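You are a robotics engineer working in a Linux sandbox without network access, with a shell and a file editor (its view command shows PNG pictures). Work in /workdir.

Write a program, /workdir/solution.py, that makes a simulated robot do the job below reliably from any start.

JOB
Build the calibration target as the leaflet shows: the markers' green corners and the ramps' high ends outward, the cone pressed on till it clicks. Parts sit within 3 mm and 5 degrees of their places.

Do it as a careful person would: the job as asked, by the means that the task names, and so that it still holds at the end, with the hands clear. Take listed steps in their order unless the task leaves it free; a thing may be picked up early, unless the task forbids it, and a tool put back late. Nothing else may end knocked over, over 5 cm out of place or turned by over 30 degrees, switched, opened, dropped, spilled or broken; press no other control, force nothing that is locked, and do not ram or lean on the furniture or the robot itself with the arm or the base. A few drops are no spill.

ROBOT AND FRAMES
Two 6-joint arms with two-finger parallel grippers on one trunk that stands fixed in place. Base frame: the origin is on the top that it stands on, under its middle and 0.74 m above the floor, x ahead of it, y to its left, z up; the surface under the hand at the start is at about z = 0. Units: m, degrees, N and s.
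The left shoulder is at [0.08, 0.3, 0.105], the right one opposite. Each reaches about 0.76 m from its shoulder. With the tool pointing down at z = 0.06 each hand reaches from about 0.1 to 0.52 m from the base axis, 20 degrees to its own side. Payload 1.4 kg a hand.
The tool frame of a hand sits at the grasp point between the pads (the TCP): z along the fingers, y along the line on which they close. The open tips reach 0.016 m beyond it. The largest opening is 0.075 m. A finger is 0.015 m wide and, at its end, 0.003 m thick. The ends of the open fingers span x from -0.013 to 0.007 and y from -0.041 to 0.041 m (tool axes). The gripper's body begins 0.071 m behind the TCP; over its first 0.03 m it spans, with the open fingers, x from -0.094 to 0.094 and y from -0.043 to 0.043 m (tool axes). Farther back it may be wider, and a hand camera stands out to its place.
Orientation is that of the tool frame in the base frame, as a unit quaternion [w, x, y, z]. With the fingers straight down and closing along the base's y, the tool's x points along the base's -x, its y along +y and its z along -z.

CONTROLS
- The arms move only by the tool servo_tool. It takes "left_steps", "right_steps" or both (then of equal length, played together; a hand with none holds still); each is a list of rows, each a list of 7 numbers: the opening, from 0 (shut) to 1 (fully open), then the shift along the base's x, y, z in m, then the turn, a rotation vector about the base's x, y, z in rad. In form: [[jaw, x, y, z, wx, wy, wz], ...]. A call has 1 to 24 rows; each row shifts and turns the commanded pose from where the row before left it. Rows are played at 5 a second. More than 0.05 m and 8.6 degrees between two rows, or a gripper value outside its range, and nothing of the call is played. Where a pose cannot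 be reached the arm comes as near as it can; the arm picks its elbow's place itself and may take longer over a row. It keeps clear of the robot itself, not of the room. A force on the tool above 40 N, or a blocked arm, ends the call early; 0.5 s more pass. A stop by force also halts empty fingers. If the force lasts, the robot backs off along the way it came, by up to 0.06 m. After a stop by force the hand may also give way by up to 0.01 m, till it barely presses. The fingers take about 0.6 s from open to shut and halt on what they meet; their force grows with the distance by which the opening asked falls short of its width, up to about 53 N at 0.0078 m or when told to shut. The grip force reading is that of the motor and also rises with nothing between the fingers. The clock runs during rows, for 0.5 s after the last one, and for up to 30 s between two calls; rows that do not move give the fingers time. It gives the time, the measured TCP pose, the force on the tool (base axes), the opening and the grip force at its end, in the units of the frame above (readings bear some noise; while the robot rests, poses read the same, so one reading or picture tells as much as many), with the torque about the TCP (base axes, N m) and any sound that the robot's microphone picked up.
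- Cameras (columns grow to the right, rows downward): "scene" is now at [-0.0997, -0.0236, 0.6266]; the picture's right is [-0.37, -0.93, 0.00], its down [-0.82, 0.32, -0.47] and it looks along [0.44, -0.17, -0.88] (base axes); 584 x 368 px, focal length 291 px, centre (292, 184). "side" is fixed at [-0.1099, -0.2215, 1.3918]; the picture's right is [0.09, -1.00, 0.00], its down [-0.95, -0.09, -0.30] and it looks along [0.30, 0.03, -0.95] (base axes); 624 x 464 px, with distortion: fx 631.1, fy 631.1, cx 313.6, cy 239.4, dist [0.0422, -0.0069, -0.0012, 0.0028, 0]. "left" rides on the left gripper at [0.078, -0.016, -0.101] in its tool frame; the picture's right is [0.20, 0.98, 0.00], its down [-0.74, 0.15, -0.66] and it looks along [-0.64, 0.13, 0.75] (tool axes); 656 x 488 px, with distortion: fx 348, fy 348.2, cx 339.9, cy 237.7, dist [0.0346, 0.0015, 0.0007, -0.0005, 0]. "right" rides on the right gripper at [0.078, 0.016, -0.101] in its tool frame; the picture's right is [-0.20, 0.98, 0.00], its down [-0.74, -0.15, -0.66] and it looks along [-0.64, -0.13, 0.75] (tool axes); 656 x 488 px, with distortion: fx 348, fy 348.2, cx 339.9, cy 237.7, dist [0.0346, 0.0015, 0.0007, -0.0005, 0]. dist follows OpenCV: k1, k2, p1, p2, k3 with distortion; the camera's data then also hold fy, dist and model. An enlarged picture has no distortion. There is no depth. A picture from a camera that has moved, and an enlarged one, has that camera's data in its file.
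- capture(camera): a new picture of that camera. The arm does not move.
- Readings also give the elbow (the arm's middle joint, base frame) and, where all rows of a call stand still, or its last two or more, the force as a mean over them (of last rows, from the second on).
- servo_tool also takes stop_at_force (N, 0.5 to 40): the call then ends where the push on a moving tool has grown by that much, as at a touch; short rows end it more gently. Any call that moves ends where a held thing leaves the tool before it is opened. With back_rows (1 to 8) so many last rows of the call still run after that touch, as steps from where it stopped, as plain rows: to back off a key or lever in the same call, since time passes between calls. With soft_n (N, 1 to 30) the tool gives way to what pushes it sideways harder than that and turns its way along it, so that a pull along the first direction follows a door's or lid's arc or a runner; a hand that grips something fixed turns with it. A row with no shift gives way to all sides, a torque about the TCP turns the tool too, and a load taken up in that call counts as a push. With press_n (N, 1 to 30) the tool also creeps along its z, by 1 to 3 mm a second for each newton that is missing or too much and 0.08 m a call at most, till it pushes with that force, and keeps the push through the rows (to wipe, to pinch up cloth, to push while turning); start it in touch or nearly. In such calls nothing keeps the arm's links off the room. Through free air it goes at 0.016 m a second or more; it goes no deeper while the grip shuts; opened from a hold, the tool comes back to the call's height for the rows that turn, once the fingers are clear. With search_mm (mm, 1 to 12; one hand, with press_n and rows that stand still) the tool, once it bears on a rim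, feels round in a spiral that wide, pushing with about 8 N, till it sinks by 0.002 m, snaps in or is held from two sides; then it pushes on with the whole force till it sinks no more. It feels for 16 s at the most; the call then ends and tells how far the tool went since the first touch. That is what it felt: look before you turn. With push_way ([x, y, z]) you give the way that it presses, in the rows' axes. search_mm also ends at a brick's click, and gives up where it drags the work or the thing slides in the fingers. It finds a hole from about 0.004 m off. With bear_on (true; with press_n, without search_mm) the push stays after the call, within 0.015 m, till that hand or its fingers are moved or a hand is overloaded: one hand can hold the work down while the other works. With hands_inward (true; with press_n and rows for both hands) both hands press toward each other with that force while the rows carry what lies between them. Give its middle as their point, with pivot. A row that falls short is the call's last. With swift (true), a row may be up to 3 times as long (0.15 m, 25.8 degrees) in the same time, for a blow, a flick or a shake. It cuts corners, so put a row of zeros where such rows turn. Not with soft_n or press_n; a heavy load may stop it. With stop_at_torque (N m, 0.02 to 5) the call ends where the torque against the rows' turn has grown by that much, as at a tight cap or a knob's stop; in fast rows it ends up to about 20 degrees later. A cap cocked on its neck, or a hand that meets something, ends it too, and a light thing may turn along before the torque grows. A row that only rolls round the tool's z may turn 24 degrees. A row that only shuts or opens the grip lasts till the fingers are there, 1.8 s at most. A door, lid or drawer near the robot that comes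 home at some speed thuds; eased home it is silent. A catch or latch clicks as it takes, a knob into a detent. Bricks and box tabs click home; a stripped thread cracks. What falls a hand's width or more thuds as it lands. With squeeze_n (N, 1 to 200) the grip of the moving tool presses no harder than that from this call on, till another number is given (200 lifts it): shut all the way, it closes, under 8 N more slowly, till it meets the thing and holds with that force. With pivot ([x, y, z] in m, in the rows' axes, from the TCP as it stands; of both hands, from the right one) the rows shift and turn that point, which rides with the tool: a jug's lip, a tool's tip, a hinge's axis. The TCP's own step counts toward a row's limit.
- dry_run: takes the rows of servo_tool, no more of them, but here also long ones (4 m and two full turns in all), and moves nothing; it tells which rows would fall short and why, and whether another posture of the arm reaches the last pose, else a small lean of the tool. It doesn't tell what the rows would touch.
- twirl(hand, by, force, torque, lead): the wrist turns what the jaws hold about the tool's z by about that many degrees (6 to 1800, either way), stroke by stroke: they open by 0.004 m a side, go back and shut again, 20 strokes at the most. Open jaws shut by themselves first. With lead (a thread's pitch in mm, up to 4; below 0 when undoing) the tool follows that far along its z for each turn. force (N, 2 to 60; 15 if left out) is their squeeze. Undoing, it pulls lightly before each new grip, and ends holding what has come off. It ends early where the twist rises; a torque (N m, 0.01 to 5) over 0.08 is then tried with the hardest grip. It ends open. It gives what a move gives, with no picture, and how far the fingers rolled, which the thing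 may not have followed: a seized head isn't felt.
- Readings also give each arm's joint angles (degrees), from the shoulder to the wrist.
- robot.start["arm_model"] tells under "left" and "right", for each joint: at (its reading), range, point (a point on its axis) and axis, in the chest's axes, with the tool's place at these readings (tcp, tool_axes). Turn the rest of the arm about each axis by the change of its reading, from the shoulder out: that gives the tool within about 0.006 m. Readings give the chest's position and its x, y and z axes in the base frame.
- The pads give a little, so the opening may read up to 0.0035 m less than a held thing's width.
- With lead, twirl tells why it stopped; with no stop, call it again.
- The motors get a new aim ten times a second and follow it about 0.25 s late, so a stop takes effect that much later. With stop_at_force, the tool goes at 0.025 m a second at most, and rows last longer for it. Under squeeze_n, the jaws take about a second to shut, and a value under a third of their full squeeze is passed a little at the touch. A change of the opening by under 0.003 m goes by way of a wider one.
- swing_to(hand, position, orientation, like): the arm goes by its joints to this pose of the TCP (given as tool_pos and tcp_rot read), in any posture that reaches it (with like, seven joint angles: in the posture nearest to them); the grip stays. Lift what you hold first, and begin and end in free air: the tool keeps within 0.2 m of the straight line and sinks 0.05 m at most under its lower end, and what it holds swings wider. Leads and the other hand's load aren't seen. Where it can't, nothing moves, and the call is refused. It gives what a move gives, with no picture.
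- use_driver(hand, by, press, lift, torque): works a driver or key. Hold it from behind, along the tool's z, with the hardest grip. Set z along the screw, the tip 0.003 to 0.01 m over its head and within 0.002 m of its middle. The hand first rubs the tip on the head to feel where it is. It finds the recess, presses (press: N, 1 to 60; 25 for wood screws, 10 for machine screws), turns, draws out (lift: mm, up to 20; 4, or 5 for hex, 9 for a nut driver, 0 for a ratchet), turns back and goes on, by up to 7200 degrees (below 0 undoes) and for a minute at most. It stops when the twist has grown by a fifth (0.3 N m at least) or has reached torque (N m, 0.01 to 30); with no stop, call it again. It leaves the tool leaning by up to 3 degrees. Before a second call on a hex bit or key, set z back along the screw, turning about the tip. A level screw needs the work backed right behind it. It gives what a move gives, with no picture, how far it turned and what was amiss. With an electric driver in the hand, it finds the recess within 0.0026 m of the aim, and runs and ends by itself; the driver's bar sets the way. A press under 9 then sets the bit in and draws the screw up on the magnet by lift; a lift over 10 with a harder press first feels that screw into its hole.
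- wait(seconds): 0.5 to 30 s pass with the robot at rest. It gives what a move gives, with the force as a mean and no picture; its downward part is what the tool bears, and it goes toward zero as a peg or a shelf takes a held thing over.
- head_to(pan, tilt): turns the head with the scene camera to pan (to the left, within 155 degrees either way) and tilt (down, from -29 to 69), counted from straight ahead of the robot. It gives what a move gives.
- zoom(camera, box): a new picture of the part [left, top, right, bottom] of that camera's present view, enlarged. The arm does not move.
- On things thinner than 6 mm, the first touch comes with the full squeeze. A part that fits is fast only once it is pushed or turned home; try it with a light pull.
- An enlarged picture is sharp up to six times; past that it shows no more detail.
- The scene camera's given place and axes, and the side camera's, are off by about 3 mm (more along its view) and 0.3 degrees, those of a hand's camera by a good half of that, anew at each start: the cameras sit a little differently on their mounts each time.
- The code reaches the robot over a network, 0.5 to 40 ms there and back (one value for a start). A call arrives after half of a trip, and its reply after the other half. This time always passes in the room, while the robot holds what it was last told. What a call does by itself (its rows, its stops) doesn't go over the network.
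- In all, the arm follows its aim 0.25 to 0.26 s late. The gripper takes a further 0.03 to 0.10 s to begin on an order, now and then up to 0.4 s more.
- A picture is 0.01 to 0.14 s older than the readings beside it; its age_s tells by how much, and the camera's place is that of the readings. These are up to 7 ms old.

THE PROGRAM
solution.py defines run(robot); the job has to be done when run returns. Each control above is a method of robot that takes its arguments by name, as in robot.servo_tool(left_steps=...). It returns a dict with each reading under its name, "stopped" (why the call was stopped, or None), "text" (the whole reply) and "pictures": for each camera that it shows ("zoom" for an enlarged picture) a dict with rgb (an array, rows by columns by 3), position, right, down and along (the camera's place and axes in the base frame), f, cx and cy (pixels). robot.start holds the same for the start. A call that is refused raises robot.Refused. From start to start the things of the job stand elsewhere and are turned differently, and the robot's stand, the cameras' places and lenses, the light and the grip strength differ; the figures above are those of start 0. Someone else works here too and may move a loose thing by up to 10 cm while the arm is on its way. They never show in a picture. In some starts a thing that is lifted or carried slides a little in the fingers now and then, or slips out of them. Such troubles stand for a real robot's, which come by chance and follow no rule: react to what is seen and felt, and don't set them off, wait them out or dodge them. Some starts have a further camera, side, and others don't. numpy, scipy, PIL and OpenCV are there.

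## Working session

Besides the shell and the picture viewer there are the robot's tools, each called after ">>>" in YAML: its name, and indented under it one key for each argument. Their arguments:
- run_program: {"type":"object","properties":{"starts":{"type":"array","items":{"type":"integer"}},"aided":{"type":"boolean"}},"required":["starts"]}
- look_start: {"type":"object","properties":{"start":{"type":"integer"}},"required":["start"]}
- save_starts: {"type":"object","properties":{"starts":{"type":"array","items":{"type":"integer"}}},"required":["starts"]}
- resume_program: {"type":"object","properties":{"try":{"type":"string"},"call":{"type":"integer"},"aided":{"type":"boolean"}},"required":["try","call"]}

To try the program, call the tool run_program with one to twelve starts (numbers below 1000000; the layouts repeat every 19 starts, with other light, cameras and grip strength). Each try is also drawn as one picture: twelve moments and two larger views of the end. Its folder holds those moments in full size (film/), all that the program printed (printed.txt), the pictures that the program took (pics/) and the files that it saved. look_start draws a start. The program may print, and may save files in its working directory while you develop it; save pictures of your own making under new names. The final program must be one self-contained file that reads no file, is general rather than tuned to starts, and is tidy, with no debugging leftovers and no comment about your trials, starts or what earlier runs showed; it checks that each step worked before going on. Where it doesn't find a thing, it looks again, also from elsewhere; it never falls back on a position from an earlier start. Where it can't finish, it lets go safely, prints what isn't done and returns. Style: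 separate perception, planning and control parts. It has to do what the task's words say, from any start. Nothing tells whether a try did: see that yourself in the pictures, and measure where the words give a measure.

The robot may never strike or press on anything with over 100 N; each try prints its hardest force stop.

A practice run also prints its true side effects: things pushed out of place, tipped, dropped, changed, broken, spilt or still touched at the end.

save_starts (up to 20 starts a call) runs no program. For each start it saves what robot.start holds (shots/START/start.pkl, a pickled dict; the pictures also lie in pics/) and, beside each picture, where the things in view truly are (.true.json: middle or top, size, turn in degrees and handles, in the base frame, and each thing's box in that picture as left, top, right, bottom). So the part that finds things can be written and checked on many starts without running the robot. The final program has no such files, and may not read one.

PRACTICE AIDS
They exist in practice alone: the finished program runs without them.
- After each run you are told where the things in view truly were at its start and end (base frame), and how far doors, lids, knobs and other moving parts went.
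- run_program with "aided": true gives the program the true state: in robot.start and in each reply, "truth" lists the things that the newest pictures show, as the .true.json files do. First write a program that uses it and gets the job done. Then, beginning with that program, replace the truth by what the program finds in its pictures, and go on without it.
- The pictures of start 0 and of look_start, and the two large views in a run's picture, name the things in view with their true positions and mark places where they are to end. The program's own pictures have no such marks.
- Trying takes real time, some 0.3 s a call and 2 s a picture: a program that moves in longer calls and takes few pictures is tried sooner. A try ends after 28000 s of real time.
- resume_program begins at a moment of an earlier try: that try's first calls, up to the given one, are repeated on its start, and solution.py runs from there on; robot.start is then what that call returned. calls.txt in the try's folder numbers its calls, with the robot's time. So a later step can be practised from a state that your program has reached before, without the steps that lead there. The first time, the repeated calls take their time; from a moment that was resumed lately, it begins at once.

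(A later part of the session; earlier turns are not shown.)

```bash
cd /workdir && cat src/30_perception.py
```

```text
# ======================================================================================
# Perception: the shapes' edges and colours are matched to the pictures
# ======================================================================================

HUES = {"red": (-20, 11), "orange": (11, 35), "yellow": (35, 65), "green": (95, 158),
        "teal": (158, 200), "blue": (200, 255)}
SHADES = {"black": (0, 105), "grey": (0, 255), "white": (52, 255)}
DIRECTIONS = 8
VIEW_ERROR = spread(2.5 * MM, 0.7 * DEG)        # of a camera's pose, far from the fixtures

# The outcome of a match: the motion found, its covariance, the share of the edges and of the
# colours that the picture confirms, and the share of the outline that was in sight.
Match = namedtuple("Match", "step cov edges colours seen")


def quality(match):
    return match.edges * match.colours * min(1, 0.4 + match.seen)


class View:
    """A picture with the lens and the pose of its camera."""

    def __init__(self, picture):
        self.rgb = picture["rgb"]
        self.image = cv2.GaussianBlur(16 * np.sqrt(self.rgb.astype(np.float32) + 10), (0, 0), 0.8)
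        axes = np.c_[picture["right"], picture["down"], picture["along"]]
        self.pose = pose_of(picture["position"], rot(rotvec(axes)))
        self.focal = np.array([picture["f"], picture.get("fy", picture["f"])])
        self.middle = np.array([picture["cx"], picture["cy"]]) - 0.5
        self.distortion = picture.get("dist")
        self.size = np.array(self.rgb.shape[1::-1])
        self.maps = {}
        self.stale = np.zeros(self.rgb.shape[:2], np.uint8)

    @property
    def eye(self):
        return self.pose[:3, 3]

    def scale_at(self, point):
        """Pixels per metre at a point."""
        return self.focal[0] / max((point - self.eye) @ self.pose[:3, 2], 0.05)

    def project(self, points):
        local = (points - self.eye) @ self.pose[:3, :3]
        depth = np.maximum(local[..., 2], 1e-3)
        x, y = local[..., 0] / depth, local[..., 1] / depth
        if self.distortion is not None:
            k1, k2, p1, p2, k3 = self.distortion
            r = np.minimum(x * x + y * y, 2.5)
            gain = 1 + r * (k1 + r * (k2 + r * k3)) + 2 * np.clip(p1 * y + p2 * x, -0.1, 0.1)
            x, y = x * gain + p2 * r, y * gain + p1 * r
        return np.stack([x, y], -1) * self.focal + self.middle

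    def contains(self, pixels):
        return ((pixels > 3) & (pixels < self.size - 4)).all(-1)

    def index(self, pixels):
        """Rows and columns of pixels; those outside fall on the border."""
        whole = np.clip(pixels + 0.5, 0, self.size - 1).astype(np.int32)
        return whole[..., 1], whole[..., 0]

    def flatten(self, contour):
        """Pixels and picture normals of contour samples."""
        pixels = self.project(contour[:, :3])
        along = unit(self.project(contour[:, :3] + 1e-4 * contour[:, 3:]) - pixels)
        return pixels, along[:, ::-1] * [-1, 1]

    def compare(self, earlier):
        """Notes the pixels that look as they did in an earlier view from the same place."""
        gain = self.focal[0] / earlier.focal[0]
        warp = np.c_[gain * np.eye(2), self.middle - gain * earlier.middle]
        change = 0
        for channel in range(3):
            now, before = self.image[..., channel], cv2.warpAffine(earlier.image[..., channel], warp, self.size.tolist())
            before *= np.median(now / (before + 1e-3))
            change = np.maximum(change, np.abs(now - np.clip(now, cv2.erode(before, None), cv2.dilate(before, None))))
        self.stale = 1 - grown(cv2.erode(np.uint8(change > 8), None), 4)

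    def unhidden(self, points, things, margin):
        free = np.ones(len(points), bool)
        for thing in things:
            if free.any():
                free[free] = ~thing.hides(self.eye, points[free], margin)
        return free

    def outline(self, things, others=None):
        """The things' contour samples in sight, and their share of all that face the camera."""
        contour = np.vstack([thing.contour(self.eye) for thing in things])
        contour = contour[self.unhidden(contour[:, :3], things, -0.2 * MM)]
        if others is None:
            return contour, 1.0
        in_sight = self.in_sight(contour[:, :3], others)
        return contour[in_sight], in_sight.mean()

    def in_sight(self, points, others):
        free = self.contains(self.project(points))
        nearer = points + 6 * MM * unit(self.eye - points)
        free[free] = self.unhidden(nearer[free], others, 0.8 * MM)
        return free

    def swatches(self, things, others=None):
        """Surface points of the things that are in sight, and their colours."""
        samples = np.vstack([thing.placed(thing.kind.swatches) for thing in things])
        colours = np.hstack([thing.kind.colours for thing in things])
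        points = samples[:, :3]
        chosen = (unit(self.eye - points) * samples[:, 3:]).sum(1) > 0.3
        chosen[chosen] = self.unhidden(points[chosen], things, -0.2 * MM)
        if others is not None:
            chosen[chosen] = self.in_sight(points[chosen], others)
        return points[chosen], colours[chosen]

    def colour_map(self, colour, slack):
        """Where the picture has this colour within `slack` pixels."""
        if "hsv" not in self.maps:
            self.maps["hsv"] = cv2.cvtColor(cv2.blur(self.rgb, (3, 3)), cv2.COLOR_RGB2HSV)
        if (colour, slack) not in self.maps:
            hue, saturation, value = cv2.split(self.maps["hsv"])
            if colour in SHADES:
                low, high = SHADES[colour]
                found = ((saturation < 90) | (value < 40)) & (low <= value) & (value <= high)
            else:
                low, high = HUES[colour]
                vivid = saturation > 215 - 4 * np.minimum(value, 30)
                found = vivid & ((2 * hue.astype(np.int16) - low) % 360 < high - low)
            self.maps[colour, slack] = grown(found.astype(np.uint8), slack)
        return self.maps[colour, slack]

    def edge_maps(self, slack, blank=None):
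        """For each direction of the normal, how clear an edge lies within `slack` pixels (0 to 255)."""
        if "edges" not in self.maps:
            self.maps["edges"] = directed_edges(self.image)
        keep = 1 if blank is None else 1 - blank
        return np.array([cv2.blur(grown(edges * keep, slack), (slack | 1,) * 2) for edges in self.maps["edges"]])

    def edges_near(self, pixels, normals, reach):
        """Offsets along each normal of its four clearest edges, and how clear they are (0 to 1)."""
        offsets = np.arange(-reach - 2, reach + 3.0)
        across = pixels[:, None] + offsets[:, None] * normals[:, None]
        strips = [np.float32(across + side * (normals[:, ::-1] * [1, -1])[:, None]) for side in (-1.5, 0, 1.5)]
        a, b, c = [cv2.remap(self.image, s, None, cv2.INTER_LINEAR, borderMode=cv2.BORDER_REPLICATE) for s in strips]
        profile = (a + b + c) / 3
        slope = norm(profile[:, 2:] - profile[:, :-2]) / 2
        before, here, after = slope[:, :-2], slope[:, 1:-1], slope[:, 2:]
        strength = np.where((here >= before) & (here > after), np.maximum(here - norm(c - a)[:, 2:-2] / 2, 0), 0)
        peak = np.clip(0.5 * (after - before) / np.maximum(2 * here - before - after, 1e-6), -0.5, 0.5)
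        best = np.argsort(-strength, 1)[:, :4]
        strength = np.take_along_axis(strength, best, 1)
        clarity = strength ** 2 / (strength ** 2 + 6) * np.sqrt(strength / (strength[:, :1] + 1e-6))
        return np.take_along_axis(offsets[2:-2] + peak, best, 1), clarity

    def silhouettes(self, things, slack):
        """A mask of the pixels that the things cover."""
        mask = np.zeros(self.rgb.shape[:2], np.uint8)
        for corners in [apply(thing.pose, solid.corners) for thing in things for solid in thing.kind.solids]:
            depth = (corners - self.eye) @ self.pose[:3, 2:3] - 20 * MM
            ahead = depth[:, 0] > 0
            if ahead.any():
                front, lead = corners[ahead, None], depth[ahead, None]
                cut = front + (corners[~ahead] - front) * lead / (lead - depth[~ahead])
                pixels = self.project(np.vstack([corners[ahead], cut.reshape(-1, 3)]))
                cv2.fillConvexPoly(mask, cv2.convexHull(np.int32(pixels + 0.5)), 1)
        return grown(mask, slack)


def directed_edges(image):
    """For each direction of the normal, how clear an edge each pixel lies on (0 to 255)."""
    xx, yy, xy = np.zeros((3, *image.shape[:2]), np.float32)
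    for channel in range(3):
        gx, gy = [cv2.Sobel(image[..., channel], -1, *order, scale=1 / 8) for order in ((1, 0), (0, 1))]
        xx += gx * gx
        yy += gy * gy
        xy += gx * gy

    def slope(angle):
        return np.sqrt(np.abs(np.cos(angle) ** 2 * xx + np.sin(angle) ** 2 * yy + np.sin(2 * angle) * xy))

    angles = np.float32(np.arange(DIRECTIONS) * np.pi / DIRECTIONS)
    clarities = (np.maximum(slope(a) - 1.5 * slope(a + np.float32(np.pi / 2)), 0) ** 2 for a in angles)
    return [np.uint8(255 * clear / (clear + 16)) for clear in clarities]


def grown(image, radius):
    """The local maximum within `radius` pixels, with an empty border."""
    result = cv2.dilate(image, np.ones((2 * radius + 1,) * 2, np.uint8))
    result[[0, -1]] = 0
    result[:, [0, -1]] = 0
    return result


def moved(things, step, pivot):
    return [Thing(thing.kind, motion(step, pivot) @ thing.pose, thing.astray, thing.leaning) for thing in things]


def colour_agreement(view, points, colours, slack):
    """Share of the points (... x n x 3) that show their colour, averaged over the colours."""
    rows, columns = view.index(view.project(points))
    shares = [view.colour_map(c, slack)[rows[..., colours == c], columns[..., colours == c]].mean(-1)
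              for c in np.unique(colours) if (colours == c).sum() > 2]
    return np.mean(shares, 0) if shares else np.ones(points.shape[:-2])


def all_round(shares, normals):
    """A mean of the edges' shares (... x n) that is high only if edges of all directions have a high one."""
    x, y = normals.T
    moments = np.float32(np.c_[x * x + 0.01, y * y + 0.01, x * y])
    part, whole = shares @ moments, moments.sum(0)
    return np.sqrt((part[..., 0] * part[..., 1] - part[..., 2] ** 2) / (whole[0] * whole[1] - whole[2] ** 2))


def rough_scores(view, things, others, place, edge_maps, slack):
    """Scores many placings at once; `place` maps points (n x 3) to their copies (m x n x 3)."""
    contour = thinned(view.outline(things, others)[0], 90)
    if not len(contour):
        return np.zeros(len(place(np.zeros((1, 3)))))
    normals = view.flatten(contour)[1]
    direction = np.round(np.arctan2(normals[:, 1], normals[:, 0]) * DIRECTIONS / np.pi).astype(int) % DIRECTIONS
    rows, columns = view.index(view.project(place(contour[:, :3])))
    points, colours = [thinned(a, 30) for a in view.swatches(things, others)]
    edges = all_round(edge_maps[direction, rows, columns] / np.float32(255), normals)
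    return edges * colour_agreement(view, place(points), colours, slack // 2)


def refine(view, things, others, pivot, cov, step, slack):
    """Moves the things as one, from `step` on, till their edges lie on the picture's.

    `cov` is the prior of the motion and `slack` how many pixels the start may be off.
    """
    prior = np.linalg.inv(cov)
    for reach in (2 * slack + 4, slack + 4, 4, 3):
        contour, seen = view.outline(moved(things, step, pivot), others)
        if len(contour) < 12:
            return Match(step, cov, 0.0, 0.0, 0.0)
        contour = thinned(contour, 900)
        points = contour[:, :3]
        pixels, normals = view.flatten(contour)
        offsets, clarity = view.edges_near(pixels, normals, reach)
        rate = np.stack([((view.project(points + 1e-5 * e) - pixels) * normals).sum(1) / 1e-5 for e in np.eye(3)], 1)
        jacobian = np.c_[rate, np.cross(points - pivot - step[:3], rate)]
        change, every = np.zeros(6), np.arange(len(points))
        for blur in np.geomspace(reach / 2, max(reach / 5, 0.9), 6):
            gaps = offsets - (jacobian @ change)[:, None]
            weights = clarity * np.exp(-0.5 * (gaps / blur) ** 2)
            nearest = weights.argmax(1)
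            gap, weight = gaps[every, nearest], weights[every, nearest]
            weighted = jacobian.T * weight / (2 * blur) ** 2
            information = weighted @ jacobian + prior
            change += np.linalg.solve(information, weighted @ gap - prior @ (step + change))
        step = np.r_[step[:3] + change[:3], rotvec(rot(change[3:]) @ rot(step[3:]))]
    colours = colour_agreement(view, *view.swatches(moved(things, step, pivot), others), 2)
    return Match(step, np.linalg.inv(information), float(all_round(weight, normals)), float(colours), seen)


def locate(view, things, others, pivot, cov, tries=None):
    """The motion, of prior covariance `cov`, that best lays the things on the picture."""
    tries = tries or int(np.clip(1.4 * np.sqrt(np.trace(cov[:3, :3])) / MM, 4, 16))
    steps = np.random.default_rng(0).standard_normal((1000 * tries, 6)) @ (1.2 * np.linalg.cholesky(cov)).T
    turns = Rotation.from_rotvec(steps[:, 3:]).as_matrix()

    def place(points, count=None):
        return (points - pivot) @ turns[:count].transpose(0, 2, 1) + pivot + steps[:count, None, :3]

    points = thinned(view.outline(things, others)[0], 40)[:, :3]
    if len(points) < 12:
        return Match(np.zeros(6), cov, 0.0, 0.0, 0.0)
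    slack = int(np.clip(np.median(norm(view.project(place(points, 50)) - view.project(points))) / 6, 1, 6))
    scores = rough_scores(view, things, others, place, view.edge_maps(slack), slack)
    starts = [np.zeros(6), *steps[np.argsort(-scores)[:tries]]]
    prior = np.linalg.inv(cov)
    matches = [refine(view, things, others, pivot, cov, start, slack) for start in starts]
    best = max(matches, key=lambda m: m.edges * m.colours - 0.002 * m.step @ prior @ m.step)
    return refine(view, things, others, pivot, cov, best.step, 1)


def sliding(distance, turn, leaning=False):
    """Covariance of a thing that may have slid and turned on what it stands on; `leaning`, also tipped."""
    rise, tip = (distance, 2 * turn) if leaning else (0.01 * MM, 0.005 * DEG)
    return spread([distance, distance, rise], [tip, tip, turn])


def as_matched(thing, match):
    """The thing where a match puts it; unless it leans, it stays level on the ground."""
    return moved([thing], match.step * (1 if thing.leaning else np.array([1, 1, 0, 0, 0, 1])), thing.centre)[0]


def settle(view, thing, others, distance):
    """The thing where the picture shows it, having slid by about `distance`, and the match."""
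    freedom = sliding(distance, distance / thing.kind.radius, thing.leaning) + VIEW_ERROR * thing.astray
    match = locate(view, [thing], others, thing.centre, freedom, 2)
    return as_matched(thing, match), match


def ground_heights(xy, supports):
    heights = np.zeros(len(xy))
    for support in supports:
        heights = np.maximum(heights, support.kind.solids[0].top(xy, support.pose))
    return heights


def is_possible(thing, supports, others):
    """Whether a thing is neither in another's place nor sunk in what it lies on; its peg may be in a hole."""
    corners = apply(thing.pose, thing.kind.corners)
    body = corners[thing.kind.corners[:, 2] >= 0]
    depths = [support.kind.solids[0].depth(apply(inverse(support.pose), body)).max() for support in supports]
    double = any(other.kind is thing.kind and lies_at(thing, other.pose, 25 * MM, 30 * DEG) for other in others)
    return not double and max(depths + [-corners[:, 2].min()]) < 5 * MM


def placings(kind, spacing, astray):
    """The thing in all the ways in which it may stand or, `astray`, lie or lean over the origin."""
    ways = [(np.eye(4), False)]
    if astray:
        ways += [(pose, False) for pose in kind.rests(1)] + [(pose, True) for pose in kind.leanings()]
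    for pose, leaning in ways:
        span = min(kind.heading, kind.symmetry / 2) if abs(pose[2, 2]) > 0.999 else np.pi
        step = 20 * DEG if leaning and kind.symmetry else min(10 * DEG, 1.5 * spacing / kind.radius)
        for yaw in np.arange(-span, span + 1e-6, step):
            yield Thing(kind, pose_of(rotation=rot(EZ * yaw)) @ pose, astray, leaning)


def clusters(spots, weights, radius):
    """Groups of the spots that have some weight, around the heaviest first."""
    groups = []
    while (left := weights > 1e-4).any():
        near = norm(spots - spots[weights.argmax()]) < radius
        groups.append(spots[near & left])
        weights = weights * ~near
    return [group for group in groups if len(group) > 25]


def rough_search(view, kind, spots, spacing, slack, supports, others, count, astray):
    """Scores the placings of a thing on the spots near unexplained edges or colours; best first."""
    scale = view.scale_at(spots.mean(0))
    blank = view.silhouettes(others, int(3.5 * MM * scale)) | view.stale if astray else view.silhouettes(others, 1)
    for support in supports:
        for pixel in view.project(view.outline([support], [])[0][:, :3]):
            cv2.circle(blank, np.int32(pixel + 0.5).tolist(), int(2 * MM * scale), 1, -1)
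    edge_maps = view.edge_maps(slack, blank)
    hues = [colour for colour in np.unique(kind.colours) if colour in HUES and not (astray and kind is MARKER)]
    clues = view.colour_map(hues[0], 0) * (1 - blank) if hues else np.uint8(edge_maps.max(0) > 110)
    density = cv2.blur(np.float32(clues), (2 * int(kind.radius * scale) + 1,) * 2)
    groups = clusters(spots, density[view.index(view.project(spots + 12 * MM * EZ))],
                      25 * MM if astray else max(0.07, 1.4 * kind.radius))
    candidates = []
    for group, thing in itertools.product(groups[:count + 5] if astray else groups, placings(kind, spacing, astray)):
        middle = group.mean(0)
        scores = rough_scores(view, [Thing(kind, shifted(thing.pose, middle))], None,
                              lambda points: points + (group - middle)[:, None], edge_maps, slack)
        for _ in range(count + 1):
            k = scores.argmax()
            candidates.append((scores[k], Thing(kind, shifted(thing.pose, group[k]), astray, thing.leaning)))
            scores[norm(group - group[k]) < 4 * spacing] = 0
    return [thing for score, thing in sorted(candidates, key=lambda c: -c[0]) if score > 0.1]


def search(view, kind, region, supports, others, count=1, astray=False):
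    """Looks all over a region (x and y ranges) for a thing that stands upright or, `astray`, lies anyhow.

    It may lie on the table or on one of the `supports`; the `others` are known already and may
    hide it. Gives (thing, match) for the best places, best first.
    """
    spacing = 4 * MM if astray else max(2.5 * MM, kind.radius / 22)
    xy = np.stack(np.meshgrid(*[np.arange(*span, spacing) for span in region]), -1).reshape(-1, 2)
    spots = np.c_[xy, ground_heights(xy, supports)]
    spots = spots[view.contains(view.project(spots))]
    if not len(spots):
        return []
    slack = int(np.clip(round(0.6 * spacing * view.scale_at(spots.mean(0))), 1, 8))
    found, tried, tries = [], np.zeros((0, 3)), 40 if astray else 8
    for thing in rough_search(view, kind, spots, spacing, slack, supports, others, count, astray):
        if len(tried) < (count + 1.5) * tries and (norm(tried - thing.centre) < 4 * spacing).sum() < tries:
            tried = np.vstack([tried, thing.centre])
            freedom = sliding(3 * spacing, 10 * DEG) + sliding(6 * MM, 5 * DEG, thing.leaning) + VIEW_ERROR * astray
            match = refine(view, [thing], supports + others, thing.centre, freedom, np.zeros(6), slack)
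            found.append((as_matched(thing, match), match))
    distinct = []
    for thing, match in sorted(found, key=lambda find: -credit(*find)):
        rivals = [other.pose for other, _ in distinct if thing.leaning >= other.leaning]
        if is_possible(thing, supports, others) and not any(lies_at(thing, pose, 8 * MM, 15 * DEG) for pose in rivals):
            distinct.append((thing, match))
    note_found(found)  #D
    return distinct


def credit(thing, match):
    """How far a find is believed; a leaning pose has more freedom to fit by chance."""
    return quality(match) * match.colours * (0.9 if thing.leaning else 1)


def corroboration(thing, sightings):
    """The mean credit of a thing's pose in several views, each given with the other things in it."""
    freedom = sliding(2 * MM, 3 * DEG, thing.leaning) + VIEW_ERROR
    matches = [locate(view, [thing], others, thing.centre, freedom, 2) for view, others in sightings]
    return np.mean([credit(thing, m) - 0.005 * m.step @ np.linalg.solve(freedom, m.step) for m in matches])


class HeadCamera:
    """The scene camera, with its pose corrected on the base plate."""

    def __init__(self, robot):
        self.robot = robot
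        self.correction = np.eye(4)
        self.whole = None

    def turn_to(self, point):
        self.correction = np.eye(4)
        sight = point - self.robot.start["pictures"]["scene"]["position"]
        self.robot.head_to(pan=float(np.arctan2(sight[1], sight[0]) / DEG),
                           tilt=float(min(68, np.arctan2(-sight[2], norm(sight[:2])) / DEG)))

    def overview(self):
        self.whole = self.robot.capture(camera="scene")["pictures"]["scene"]
        return self.corrected(self.whole)

    def corrected(self, picture):
        view = View(picture)
        view.pose = view.pose @ self.correction
        return view

    def level_on(self, view, plate, others):
        """Corrects the camera, and the view, so that the plate lies flat on the table."""
        lever = np.eye(6)
        lever[:3, 3:] = np.cross(plate.centre - view.eye, np.eye(3))
        mount = lever @ spread(4 * MM, 0.3 * DEG) @ lever.T
        total = mount + sliding(6 * MM, DEG)
        match = refine(view, [plate], others, plate.centre, total, np.zeros(6), 2)
        levelled = motion(-mount @ np.linalg.solve(total, match.step), plate.centre) @ view.pose
        self.correction = self.correction @ inverse(view.pose) @ levelled
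        view.pose = levelled

    def look(self, points, detail):
        """A view of the points with `detail` metres to a pixel, joined from enlarged pictures."""
        whole = self.corrected(self.whole)
        pixels = whole.project(points)
        zoom = np.clip(1 / (detail * whole.scale_at(points.mean(0))), 1.2, 6)
        tile = whole.size / zoom
        low = np.clip(np.minimum(pixels.min(0), (pixels.min(0) + pixels.max(0) - tile) / 2), 0, whole.size - tile)
        high = np.clip(pixels.max(0), low + tile, whole.size)
        width, height = np.int32((high - low) * zoom)
        joined = np.zeros((height, width, 3), np.uint8)
        middle = (whole.middle + 0.5 - low) * zoom
        counts = np.ceil((high - low - tile) / (0.97 * tile) - 1e-6).astype(int) + 1
        for corner in itertools.product(*map(np.linspace, low, high - tile, counts)):
            piece = self.robot.zoom(camera="scene", box=np.r_[corner, corner + tile].tolist())["pictures"]["zoom"]
            gain = whole.focal[0] * zoom / piece["f"]
            offset = middle - 0.5 - gain * (np.array([piece["cx"], piece["cy"]]) - 0.5)
            warped = cv2.warpAffine(piece["rgb"], np.c_[gain * np.eye(2), offset], (width, height),
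                                    flags=cv2.INTER_CUBIC, borderMode=cv2.BORDER_REPLICATE)
            left, top = np.int32((corner - low) * zoom * 1.005)
            joined[top:, left:] = warped[top:, left:]
        return self.corrected({**piece, "rgb": joined, "f": whole.focal[0] * zoom, "cx": middle[0], "cy": middle[1]})
```

```bash
cd /workdir && cat src/37_bench.py src/50_control.py src/35_calibration.py
```

```text
class Trouble(Exception):
    """A step did not work out; the bench has to be looked at anew."""


WORK_AREA = (0.12, 0.62), (-0.7, 0.3)
WIDE_AREA = (-0.04, 0.72), (-0.8, 0.42)
FOUND = 0.45            # the least quality of a match that counts as a find
SUSPECTED = 0.33        # and of one that is worth a closer look


def area_points(region, height=0.03):
    return np.array(list(itertools.product(*region, (0, height))))


class Bench:
    """What is known of the things on the table, as the head camera finds them."""

    def __init__(self, robot):
        self.camera = HeadCamera(robot)
        self.plate, self.trays, self.easels = None, [], []
        self.parts = []         # those that are neither seated nor in a hand
        self.seated = {}
        self.mirages = []       # finds that a closer look did not bear out
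        self.first_view = None  # of the bench before anything was moved
        self.clicked = False    # whether the cone's catch holds

    @property
    def supports(self):
        return [self.plate] + self.trays if self.plate else []

    def things(self, *left_out):
        everything = self.supports + self.easels + self.parts + list(self.seated.values())
        return [thing for thing in everything if thing not in left_out]

    def pose_in(self, seat):
        return self.plate.pose @ seat.on_plate

    def open_seats(self):
        return [seat for step in STEPS for seat in step if seat not in self.seated]

    def missing(self, kind, arms):
        return PART_KINDS.count(kind) - sum(thing.kind is kind for thing in self.things() + arms)

    def sits_in(self, seat, part):
        if seat.kind is part.kind is CONE:
            return self.clicked and lies_at(part, self.pose_in(seat), 8 * MM, 10 * DEG)
        return seat.kind is part.kind and lies_at(part, self.pose_in(seat))

    def tick_off(self, part):
        """Counts a part as seated if it sits in one of its seats; tells whether it does."""
        for seat in self.open_seats():
            if self.sits_in(seat, part):
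                self.parts.remove(part)
                self.seated[seat] = Thing(part.kind, self.pose_in(seat))
                return True
        return False

    def reopen(self, seat, pose):
        del self.seated[seat]
        self.parts.append(Thing(seat.kind, pose, astray=True, leaning=True))

    def doubt(self, part):
        """Forgets a part that a closer look did not bear out."""
        self.parts.remove(part)
        if part.astray:
            self.mirages.append(Thing(part.kind, part.pose))

    def hear(self, sounds):
        """Follows the cone's catch, which snaps as it takes and pops as it lets go."""
        for sound in re.findall("snap|click|pop", sounds):
            self.clicked = sound != "pop"
        for seat in [seat for seat in self.seated if seat.kind is CONE and not self.clicked]:
            self.reopen(seat, self.pose_in(seat))

    def find_fixtures(self, view, whole, arms):
        """Finds the plate, the leaflet's easel and the trays."""
        def find(source, kind, region, known):
            found = search(source, kind, region, [], known)
            note("search", kind.name, [(t.pose[:3, 3], quality(m)) for t, m in found[:2]])  #D
            return [thing for thing, match in found[:1] if quality(match) > FOUND]

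        for plate, _ in [] if self.plate else search(view, PLATE, WORK_AREA, [], arms)[:1]:
            self.camera.level_on(view, plate, arms)
            plate, match = settle(view, plate, arms, 3 * MM)
            note("plate quality", quality(match))  #D
            self.plate, whole.pose = plate if quality(match) > FOUND else None, view.pose
        if not self.plate:
            raise Trouble("the base plate is not in sight")
        self.easels = find(whole, LEAFLET, ((0.3, 0.7), (-0.6, 0.3)), arms + [self.plate]) or self.easels
        for kind in TRAYS:
            if all(tray.kind is not kind for tray in self.trays):
                self.trays += find(view, kind, WORK_AREA, arms + self.supports + self.easels)

    def check_parts(self, view, arms):
        """Forgets the parts that are no longer where they were, unless their place is hidden."""
        for seat, part in list(self.seated.items()):
            covered = any(other.lies_over(seat) for other in self.seated)
            found, match = settle(view, part, self.things(part) + arms, 1.5 * MM)
            note("seated?", seat.name, quality(match), match.seen, np.divide(misplacement(found, self.pose_in(seat)), (MM, DEG)))  #D
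            if not covered and (quality(match) < 0.8 * FOUND or not self.sits_in(seat, found)):
                self.reopen(seat, found.pose)
        parts, self.parts = self.parts, []
        for k, part in enumerate(parts):
            others = self.things() + parts[k + 1:] + arms
            found, match = settle(view, part, others, 2 * MM)
            if quality(match) > FOUND:
                self.add_part(found, view, others)
            elif match.seen < 0.6 and (part.confirmed or not part.astray):
                self.parts.append(part)

    def add_part(self, part, view, others):
        if part.astray:
            part.add_sighting(view, others)
        self.parts.append(part)

    def trust(self, thing, match):
        """The credit of a find, less for each time that a closer look found nothing there."""
        refuted = sum(old.kind is thing.kind and norm(old.centre - thing.centre) < 20 * MM for old in self.mirages)
        return credit(thing, match) * 0.75 ** refuted

    def find_parts(self, view, arms, kind, astray):
        """Searches a view for the missing parts of a kind, standing upright or `astray`."""
        if (missing := self.missing(kind, arms)) <= 0:
            return
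        region, least = (WIDE_AREA, SUSPECTED) if astray else (WORK_AREA, FOUND)
        others, chosen = self.things(*self.supports) + arms, []
        found = search(view, kind, region, self.supports, others, missing, astray)
        note("search", kind.name, astray, [(t.centre, t.pose[2, :3], quality(m)) for t, m in found[:missing + 2]])  #D
        for thing, match in sorted(found, key=lambda find: -self.trust(*find)):
            apart = all(norm(thing.centre - other.centre) > 25 * MM for other in chosen)
            if apart and self.trust(thing, match) > least:
                chosen.append(Thing(kind, thing.pose, astray or bool(self.first_view), thing.leaning))
        for thing in chosen[:missing]:
            self.add_part(thing, view, self.supports + others)

    def survey(self, arms):
        """Looks over the bench; `arms` are the things of the robot that hide parts of it."""
        if not self.plate:
            self.camera.turn_to(area_points(WORK_AREA).mean(0))
        whole = self.camera.overview()
        view = self.camera.look(area_points(WORK_AREA), 0.75 * MM)
        self.find_fixtures(view, whole, arms)
        self.check_parts(view, arms)
        if self.first_view:
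            view.compare(self.first_view)
        for astray, kind in itertools.product((False, True) if self.first_view else (False,), SEARCH_ORDER):
            self.find_parts(view, arms, kind, astray)
        view.maps.clear()
        self.first_view = self.first_view or view
        note_view(view, self.things(), "survey")  #D
        note_bench(self)  #D
# ======================================================================================
# Control: moving soft joints precisely, and looking through a hand's camera
# ======================================================================================

BACKLASH = np.array([0.2, 0, 0, 0, 0.12, 0.05]) * DEG       # half of each joint's free play
RESOLUTION = np.array([0.04, 0.04, 0.04, 0.06, 0.08, 0.2]) * DEG


def tool_reading(reply, side):
    w, x, y, z = reply[side + "_tcp_rot"]
    return pose_of(reply[side + "_tool_pos"], Rotation.from_quat([x, y, z, w]).as_matrix())


class Friction:
    """Learns how far a joint stays behind its command: a bias, and a band against its direction.

    The first six states are the error of the commanded pose as this program has added it up.
    """

    def __init__(self):
        self.bias, self.band = np.zeros(6), np.array([0.22, 0.55, 0.47, 0.3, 0.3, 0.4]) * DEG
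        self.cov = np.diag(np.r_[[0] * 6, [0.1 * DEG] * 6, [0.08 * DEG] * 6] ** 2)
        self.lose_track(1.5 * MM, 0.4 * DEG)

    def lose_track(self, shift, turn):
        self.cov[:6, :6] += spread(shift, turn)

    def learn(self, jacobian, lag, directions, turn):
        """Takes in the lag of the joints that have a direction; gives the command's error."""
        drift = np.array([0.03, 0.1, 0.06, 0.04, 0.03, 0.03]) * DEG
        self.cov[6:, 6:] += np.diag(np.r_[drift, drift / 2] ** 2) * (0.05 + min(1, norm(turn) / (20 * DEG)))
        rate = np.c_[np.linalg.pinv(jacobian), np.eye(6), np.diag(directions)][directions != 0]
        surprise = np.clip(lag - self.bias - directions * self.band, -DEG, DEG)[directions != 0]
        gain = self.cov @ rate.T @ np.linalg.inv(rate @ self.cov @ rate.T + (0.18 * DEG) ** 2 * np.eye(len(rate)))
        self.cov = self.cov - gain @ rate @ self.cov
        error, bias, band = (gain @ surprise).reshape(3, 6)
        self.bias, self.band = self.bias + bias, np.clip(self.band + band, 0.1 * DEG, 1.2 * DEG)
        return error


class Arm:
    """One arm with its gripper and camera. Poses are true ones, in the frame of the bench."""

    def __init__(self, robot, side):
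        self.robot, self.side = robot, side
        self.kinematics = Kinematics(robot.start["arm_model"][side], robot.start["chest position"])
        self.model, self.friction = Calibration(self.kinematics), Friction()
        self.command = tool_reading(robot.start, side)
        self.mount = inverse(self.command) @ View(robot.start["pictures"][side]).pose
        self.shape = HandShape(self.mount[:3, 3])
        self.angles = self.kinematics.at        # of the links, beyond the joints' free play
        self.opening = FULL_OPENING             # as commanded
        self.held = None                        # the part in the fingers, in the tool frame
        self.balked = []                        # tool poses at which something went wrong
        self.read(robot.start)

    def read(self, reply):
        self.reply, self.width = reply, reply[self.side + "_grip_width"]
        self.motors = self.kinematics.solve(tool_reading(reply, self.side))
        angles = np.clip(self.angles, self.motors - BACKLASH, self.motors + BACKLASH)
        self.model.forget(angles - self.angles)
        self.angles = angles

    @property
    def tool(self):
        return self.model.tool(self.angles)

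    def body(self, tool=None):
        return self.kinematics.body(self.kinematics.solve(self.tool if tool is None else tool))

    def points(self):
        """Surface points of the hand and of what it holds, in the tool frame."""
        load = [apply(self.held.pose, self.held.kind.skin[::3, :3])] if self.held else []
        return np.vstack([self.shape.points(max(self.width, self.opening))] + load)

    @contextlib.contextmanager
    def trying(self, tool):
        """Remembers a tool pose if what is tried there ends in a setback."""
        self.balked.append(tool)
        yield
        self.balked.pop()

    # ---- moving

    def send(self, commands):
        """Plays commanded poses as rows, with more rows where a step is too long for one."""
        poses = [self.command]
        for command in commands:
            step = step_between(poses[-1], command)
            count = 1 + int(max(norm(step[:3]) / (48 * MM), norm(step[3:]) / (8.4 * DEG)))
            poses += list(stepped(poses[-1], np.linspace(0, step, count + 1)[1:]))
        rows = [[self.opening / FULL_OPENING, *step_between(a, b).tolist()] for a, b in zip(poses, poses[1:])]
        for first in range(0, len(rows), 24):
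            self.read(self.robot.servo_tool(**{self.side + "_steps": rows[first:first + 24]}))
            self.command = poses[min(first + 24, len(rows))]
            note_wrench(self)  #D
            if self.reply["stopped"] or "out of reach" in self.reply["text"]:
                note("TEXT", self.reply["text"][-200:])  #D
                self.command = self.slack_command()
                self.friction.lose_track(4 * MM, DEG)
                raise Trouble(f"the {self.side} arm stopped short: {self.reply['stopped'] or 'out of reach'}")

    def follow(self, path, pace, free=True, push=0):
        """Takes the links along a path at `pace` metres a row, leading each joint by its friction.

        Friction is learned from moves in `free` air; `push` adds a last row that far downward.
        """
        start, commanded = self.motors, self.kinematics.solve(self.command)
        steps = [step_between(a, b) for a, b in itertools.pairwise(self.kinematics.chain(path)[0])]
        length = np.cumsum([0] + [max(norm(s[:3]) / pace, norm(s[3:]) / (6.5 * DEG)) + 1e-9 for s in steps])
        speeds = np.ones(int(length[-1]) + (3 if length[-1] > 1 else 1))
        speeds[[0, -1]] = 0.5, 0.25
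        marks = np.r_[0, np.cumsum(speeds)] / speeds.sum() * length[-1]
        rows = np.stack([np.interp(marks, length, joint) for joint in path.T], 1)
        moving = np.ptp(rows, axis=0) > RESOLUTION
        directions = np.sign(np.diff(rows, axis=0) + 1e-6 * (rows[-1] - rows[0])) * moving
        leading = rows[1:] + self.friction.bias + directions * (BACKLASH + self.friction.band)
        commands = list(self.kinematics.chain(np.where(moving, leading, commanded))[0])
        commands += [shifted(commands[-1], -push * EZ)]
        self.send(commands)
        note_move(self, path, directions[-1])  #D
        if free:
            lag = self.kinematics.solve(self.command) - self.motors
            error = self.friction.learn(self.kinematics.jacobian(self.motors), lag, directions[-1], self.motors - start)
            self.command = stepped(self.command, -error)

    def slide_to(self, goal, pace=12 * MM, **options):
        """Moves the tool in a straight line."""
        path = self.model.solve(stepped(self.tool, np.linspace(0, step_between(self.tool, goal), 9)))
        if self.kinematics.room(path[-1]) < -1.5 * DEG:
            raise Trouble("the pose is out of reach")
        self.follow(path - path[0] + self.angles, pace, **options)

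    def rise(self, height, **options):
        self.slide_to(shifted(self.tool, height * EZ), **options)

    def travel(self, terrain, goal):
        self.follow(travel_path(self, terrain, self.points(), goal), 28 * MM)

    def press(self, goal):
        """Presses down a few newtons harder, holding the tool in line with a pose."""
        step = 0.7 * step_between(self.tool, goal)
        step[2] = -4 * MM
        self.send([stepped(self.command, step)])

    @property
    def push(self):
        return self.reply[self.side + "_contact_force"][2]

    def slack_command(self):
        """The commanded pose at which the arm pushes nowhere."""
        return self.kinematics.chain(self.motors + self.friction.bias)[0]

    def relax(self, rows=2):
        self.send(stepped(self.command, np.linspace(0, step_between(self.command, self.slack_command()), rows + 1)[1:]))

    def set_jaws(self, opening):
        self.opening = min(opening, FULL_OPENING)
        self.relax(3)

    # ---- looking

    def look(self, points=None):
        """A picture from the hand's camera; with points, enlarged around them."""
        if points is None:
            view = View(self.robot.capture(camera=self.side)["pictures"][self.side])
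            self.lens = view
        else:
            self.lens.pose = self.camera
            pixels = self.lens.project(points)
            size = self.lens.size * np.clip(1.15 * (np.ptp(pixels, axis=0) / self.lens.size).max(), 0.25, 0.9)
            corner = np.clip((pixels.min(0) + pixels.max(0) - size) / 2, 0, self.lens.size - size)
            reply = self.robot.zoom(camera=self.side, box=np.r_[corner, corner + size].tolist())
            view = View(reply["pictures"]["zoom"])
        note_rest(self, view)  #D
        view.pose = self.camera
        return view

    @property
    def camera(self):
        return self.tool @ inverse(self.model.fingers) @ self.mount

    def load(self):
        """What the hand holds, in the frame of the bench."""
        return Thing(self.held.kind, self.tool @ self.held.pose)

    def in_the_picture(self):
        return fingers_at(self.tool, self.width) + [Thing(PALM, self.tool)] + ([self.load()] if self.held else [])

    def sight(self, view, things, others, looseness=spread(0.05 * MM, 0.02 * DEG), least=0.3):
        found = self.model.sight(self.angles, view, things, others + self.in_the_picture(), looseness, least)
        view.pose = self.camera
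        return found

    def find_fingers(self):
        """Measures where the open fingers are before the camera; gives the match's quality."""
        tool = self.tool
        fingers = fingers_at(tool, self.width)
        view = self.look(np.vstack([finger.contour(self.camera[:3, 3])[:, :3] for finger in fingers]))
        match = locate(view, fingers, [], view.eye, spread(1.7 * MM, 0.17 * DEG))
        note_match(view, fingers, [], view.eye, match, match.cov)  #D
        return quality(match), self.model.fingers @ inverse(tool) @ motion(match.step, view.eye) @ tool

    def find_load(self, others, looseness):
        """Measures how the part lies in the fingers; gives the match and the part in the tool frame."""
        tool, load = self.tool, self.load()
        pivot, others = apply(tool, 8 * MM * EZ), others + fingers_at(tool, self.width)
        view = self.look(load.centre + (1.25 + looseness / 20) * (apply(load.pose, load.kind.corners) - load.centre))
        cov = spread(looseness * np.array([1, 0.3, 1]) * MM, looseness * np.array([0.5, 2, 0.5]) * DEG, tool[:3, :3])
        match = locate(view, [load], others, pivot, cov)
        note_match(view, [load], others, pivot, match, cov, tool[:3, :3])  #D
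        return match, Thing(load.kind, inverse(tool) @ motion(match.step, pivot) @ load.pose)
# ======================================================================================
# Perception: where the hands truly are, and what lies on the bench
# ======================================================================================

class Calibration:
    """Where a hand truly is at given joint angles: a Kalman filter on the arm's errors.

    Its state holds the joints' offsets, their sag under gravity, the arm's shift against the
    bench, the hand's offset on the wrist, and what is left over near the present posture.
    """

    OFFSETS, SAG, SHIFT, HAND, LOCAL = slice(0, 6), slice(6, 12), slice(12, 15), slice(15, 21), slice(21, 27)
    DEVIATIONS = np.r_[[2.2 * DEG] * 6, np.array([0.1, 5, 5, 12, 12, 0.1]) * DEG, [9 * MM] * 3,
                       [2 * MM] * 3, [0.3 * DEG] * 3, [1.2 * MM] * 3, [0.25 * DEG] * 3]
    SURPRISE = np.pad(spread(5 * MM, 0.6 * DEG), (LOCAL.start, 0))     # allowed for if a fixture fits badly

    def __init__(self, kinematics):
        self.kinematics = kinematics
        self.state, self.cov = np.zeros(27), np.diag(self.DEVIATIONS ** 2)
        self.fingers = np.eye(4)        # the fingers against their nominal place before the camera

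    def sagging(self, angles, state):
        tool, points, axes = self.kinematics.chain(angles)
        weight = (tool[..., None, :3, 3] + points[..., 5:, :]) / 2
        return state[self.OFFSETS] + state[self.SAG] * np.cross(weight - points, axes)[..., 2]

    def ends(self, state):
        """The errors at the base and at the hand."""
        hand, local = state[self.HAND], state[self.LOCAL]
        return state[self.SHIFT] + local[:3], pose_of(hand[:3], rot(hand[3:] + local[3:])) @ self.fingers

    def tool(self, angles, state=None):
        state = self.state if state is None else state
        shift, hand = self.ends(state)
        return shifted(self.kinematics.chain(angles + self.sagging(angles, state))[0] @ hand, shift)

    def solve(self, tools):
        shift, hand = self.ends(self.state)
        angles = true = self.kinematics.solve(shifted(tools, -shift) @ inverse(hand))
        for _ in range(3):
            angles = true - self.sagging(angles, self.state)
        return angles

    def forget(self, turn):
        """Lets the local error fade as the joints turn."""
        kept = np.ones(27)
        kept[self.LOCAL] = np.exp(-norm(turn) / (60 * DEG))
        self.state = kept * self.state
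        self.cov = np.outer(kept, kept) * self.cov + np.diag((1 - kept ** 2) * self.DEVIATIONS ** 2)

    def sensitivity(self, angles, pivot):
        """How the state moves a point that rides with the hand (6 x 27)."""
        tool = self.tool(angles)
        rider = inverse(tool) @ pose_of(pivot)
        return np.array([step_between(tool @ rider, self.tool(angles, self.state + change) @ rider) / 1e-5
                         for change in 1e-5 * np.eye(27)]).T

    def sight(self, angles, view, things, others, looseness, least):
        """Finds things in a hand camera's view, and learns from where they appear.

        `looseness` is the covariance of their own pose. Gives the things as they lie, or None
        if the match has less than the `least` quality.
        """
        pivot = things[0].centre
        rate = self.sensitivity(angles, pivot)
        total = rate @ self.cov @ rate.T + looseness
        match = locate(view, things, others, pivot, total)
        if not things[0].kind.holds and match.seen > 0.2 and match.edges * match.colours < 0.52:
            wide = total + rate @ self.SURPRISE @ rate.T
            note_match(view, things, others, pivot, match, total)  #D
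            if quality(second := locate(view, things, others, pivot, wide)) > 1.4 * quality(match):
                match, total, self.cov = second, wide, self.cov + self.SURPRISE
                note("WIDER")  #D
        note_match(view, things, others, pivot, match, total)  #D
        if quality(match) < least:
            return None
        surprise = np.linalg.solve(total, match.step)
        gain = self.cov @ rate.T @ np.linalg.inv(total)
        self.state = self.state - self.cov @ rate.T @ surprise
        self.cov = self.cov - gain @ (total - match.cov) @ gain.T
        return moved(things, looseness @ surprise, pivot)
```

```bash
cd /workdir && grep -n "class Thing" -A32 src/*.py | head -60; grep -n "0\.35" src/*.py; cat dev/h_drop.py; ls runs | tail -20
```

```text
src/20_kit.py:79:class Thing:
src/20_kit.py-80-    def __init__(self, kind, pose, astray=False, leaning=False):
src/20_kit.py-81-        self.kind, self.pose = kind, pose
src/20_kit.py-82-        self.astray = astray        # it has left the place where it stood at first, and may lie anyhow
src/20_kit.py-83-        self.leaning = leaning      # it need not rest level on the ground
src/20_kit.py-84-        self.confirmed = False      # a hand's camera has seen it so
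src/20_kit.py-85-        self.sightings = []         # the last views of it, each with the other things that it shows
src/20_kit.py-86-
src/20_kit.py-87-    @property
src/20_kit.py-88-    def centre(self):
src/20_kit.py-89-        return apply(self.pose, self.kind.centre)
src/20_kit.py-90-
src/20_kit.py-91-    def add_sighting(self, view, others):
src/20_kit.py-92-        self.sightings = self.sightings[-3:] + [(view, [Thing(other.kind, other.pose) for other in others])]
src/20_kit.py-93-
src/20_kit.py-94-    def placed(self, samples):
src/20_kit.py-95-        return np.c_[apply(self.pose, samples[:, :3]), samples[:, 3:] @ self.pose[:3, :3].T]
src/20_kit.py-96-
src/20_kit.py-97-    def contour(self, eye):
src/20_kit.py-98-        """The edges as seen from a point; seen edge-on, the marks on its top run together."""
src/20_kit.py-99-        eye = apply(inverse(self.pose), eye)
src/20_kit.py-100-        marks = self.kind.marks if unit(eye - self.kind.top * EZ)[2] > 0.25 else NO_EDGES
src/20_kit.py-101-        return self.placed(np.vstack([s.contour(eye) for s in self.kind.solids] + [marks]))
src/20_kit.py-102-
src/20_kit.py-103-    def hides(self, eye, points, margin):
src/20_kit.py-104-        back = inverse(self.pose)
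src/20_kit.py-105-        eye, points = apply(back, eye), apply(back, points)
src/20_kit.py-106-        return np.any([solid.hides(eye, points, margin - self.kind.recess) for solid in self.kind.solids], 0)
src/20_kit.py-107-
src/20_kit.py-108-
src/20_kit.py-109-def misplacement(thing, pose):
src/20_kit.py-110-    """How far a thing is from a pose: the distance and the angle."""
src/20_kit.py-111-    step = step_between(pose, thing.pose)
src/40_planning.py:22:    CELL, CORNER, SIZE = 2 * MM, (-0.35, -0.95), (600, 900)
src/40_planning.py:115:        tips = pose_of(np.outer([-0.35, 0.05, 0.3, 0.6], EZ) * corners[:, 2].max() - TIP * EZ)
src/55_worker.py:118:            hidden = fits[0][0].seen < 0.35
src/55_worker.py:259:                          for azimuth in range(-55, 56, 5) for distance in (0.2, 0.25, 0.3, 0.35)])
# ---- practice harness: lets go of parts on their way, to exercise the recovery
_H = dict(done=set(), p=0.5, skipped=[])
REPEATS = 3
_travel0 = Arm.travel
def _travel(self, terrain, goal):
    seat = self.bench.open_seats()[0] if self.held else None
    if seat and seat not in _H['done']:
        _H['done'].add(seat)
        if _H['rng'].random() < {'cone': 1, 'spindle': .7, 'corner marker': .8, 'ramp block': .8}.get(seat.kind.name, .3): _H['drop'] = self; note('DROP', seat.name)
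    _travel0(self, terrain, goal)
Arm.travel = _travel
class _Dropper:
    def __init__(s, r): s.r = r
    def __getattr__(s, n): return getattr(s.r, n)
    def servo_tool(s, **k):
        arm = _H.pop('drop', None)
        if not arm: return s.r.servo_tool(**k)
        key, rows = next(iter(k.items())); i = int(_H['rng'].integers(0, max(1, len(rows) - 3)))
        s.r.servo_tool(**{key: rows[:i] + [[min(1, (arm.width + 0.012) / 0.075), *r[1:]] for r in rows[i:i + 3]]})
        return {**s.r.servo_tool(**{key: [[0] * 7] * 4}), 'stopped': 'practice drop'}
def _run(robot):
    _H['rng'] = np.random.default_rng(int(_time.time() * 1e3) % 100000 + _os.getpid())
    job = Job(_Dropper(robot)); _print = print
    globals()['print'] = lambda *a: None
    for _ in range(4):
        job.run()
        seats = job.bench.open_seats()
        if not seats: break
        note('GAVEUP', seats[0].name); _H['skipped'].append(seats[0].name)
        lost = [s for s in seats if s is seats[0] or s.lies_over(seats[0])]
        for s in lost:
            PART_KINDS.remove(s.kind)
            for step in STEPS:
                if s in step: step.remove(s)
        for p in [p for p in job.bench.parts if p.astray or (p.kind in [s.kind for s in lost] and p.kind not in PART_KINDS)]:
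            job.bench.parts.remove(p); job.bench.junk = getattr(job.bench, 'junk', []) + [Thing(Kind('junk', p.kind.solids), p.pose)]
    globals()['print'] = _print
    print('skipped', _H['skipped'])
_things0 = Bench.things
Bench.things = lambda self, *out: _things0(self, *out) + getattr(self, 'junk', [])
013_start44
013_start45
013_start46
013_start47
014_start48
014_start49
014_start50
014_start51
014_start52
014_start53
014_start54
014_start55
014_start56
014_start57
014_start58
014_start59
015_start1
015_start11
015_start13
015_start5
```

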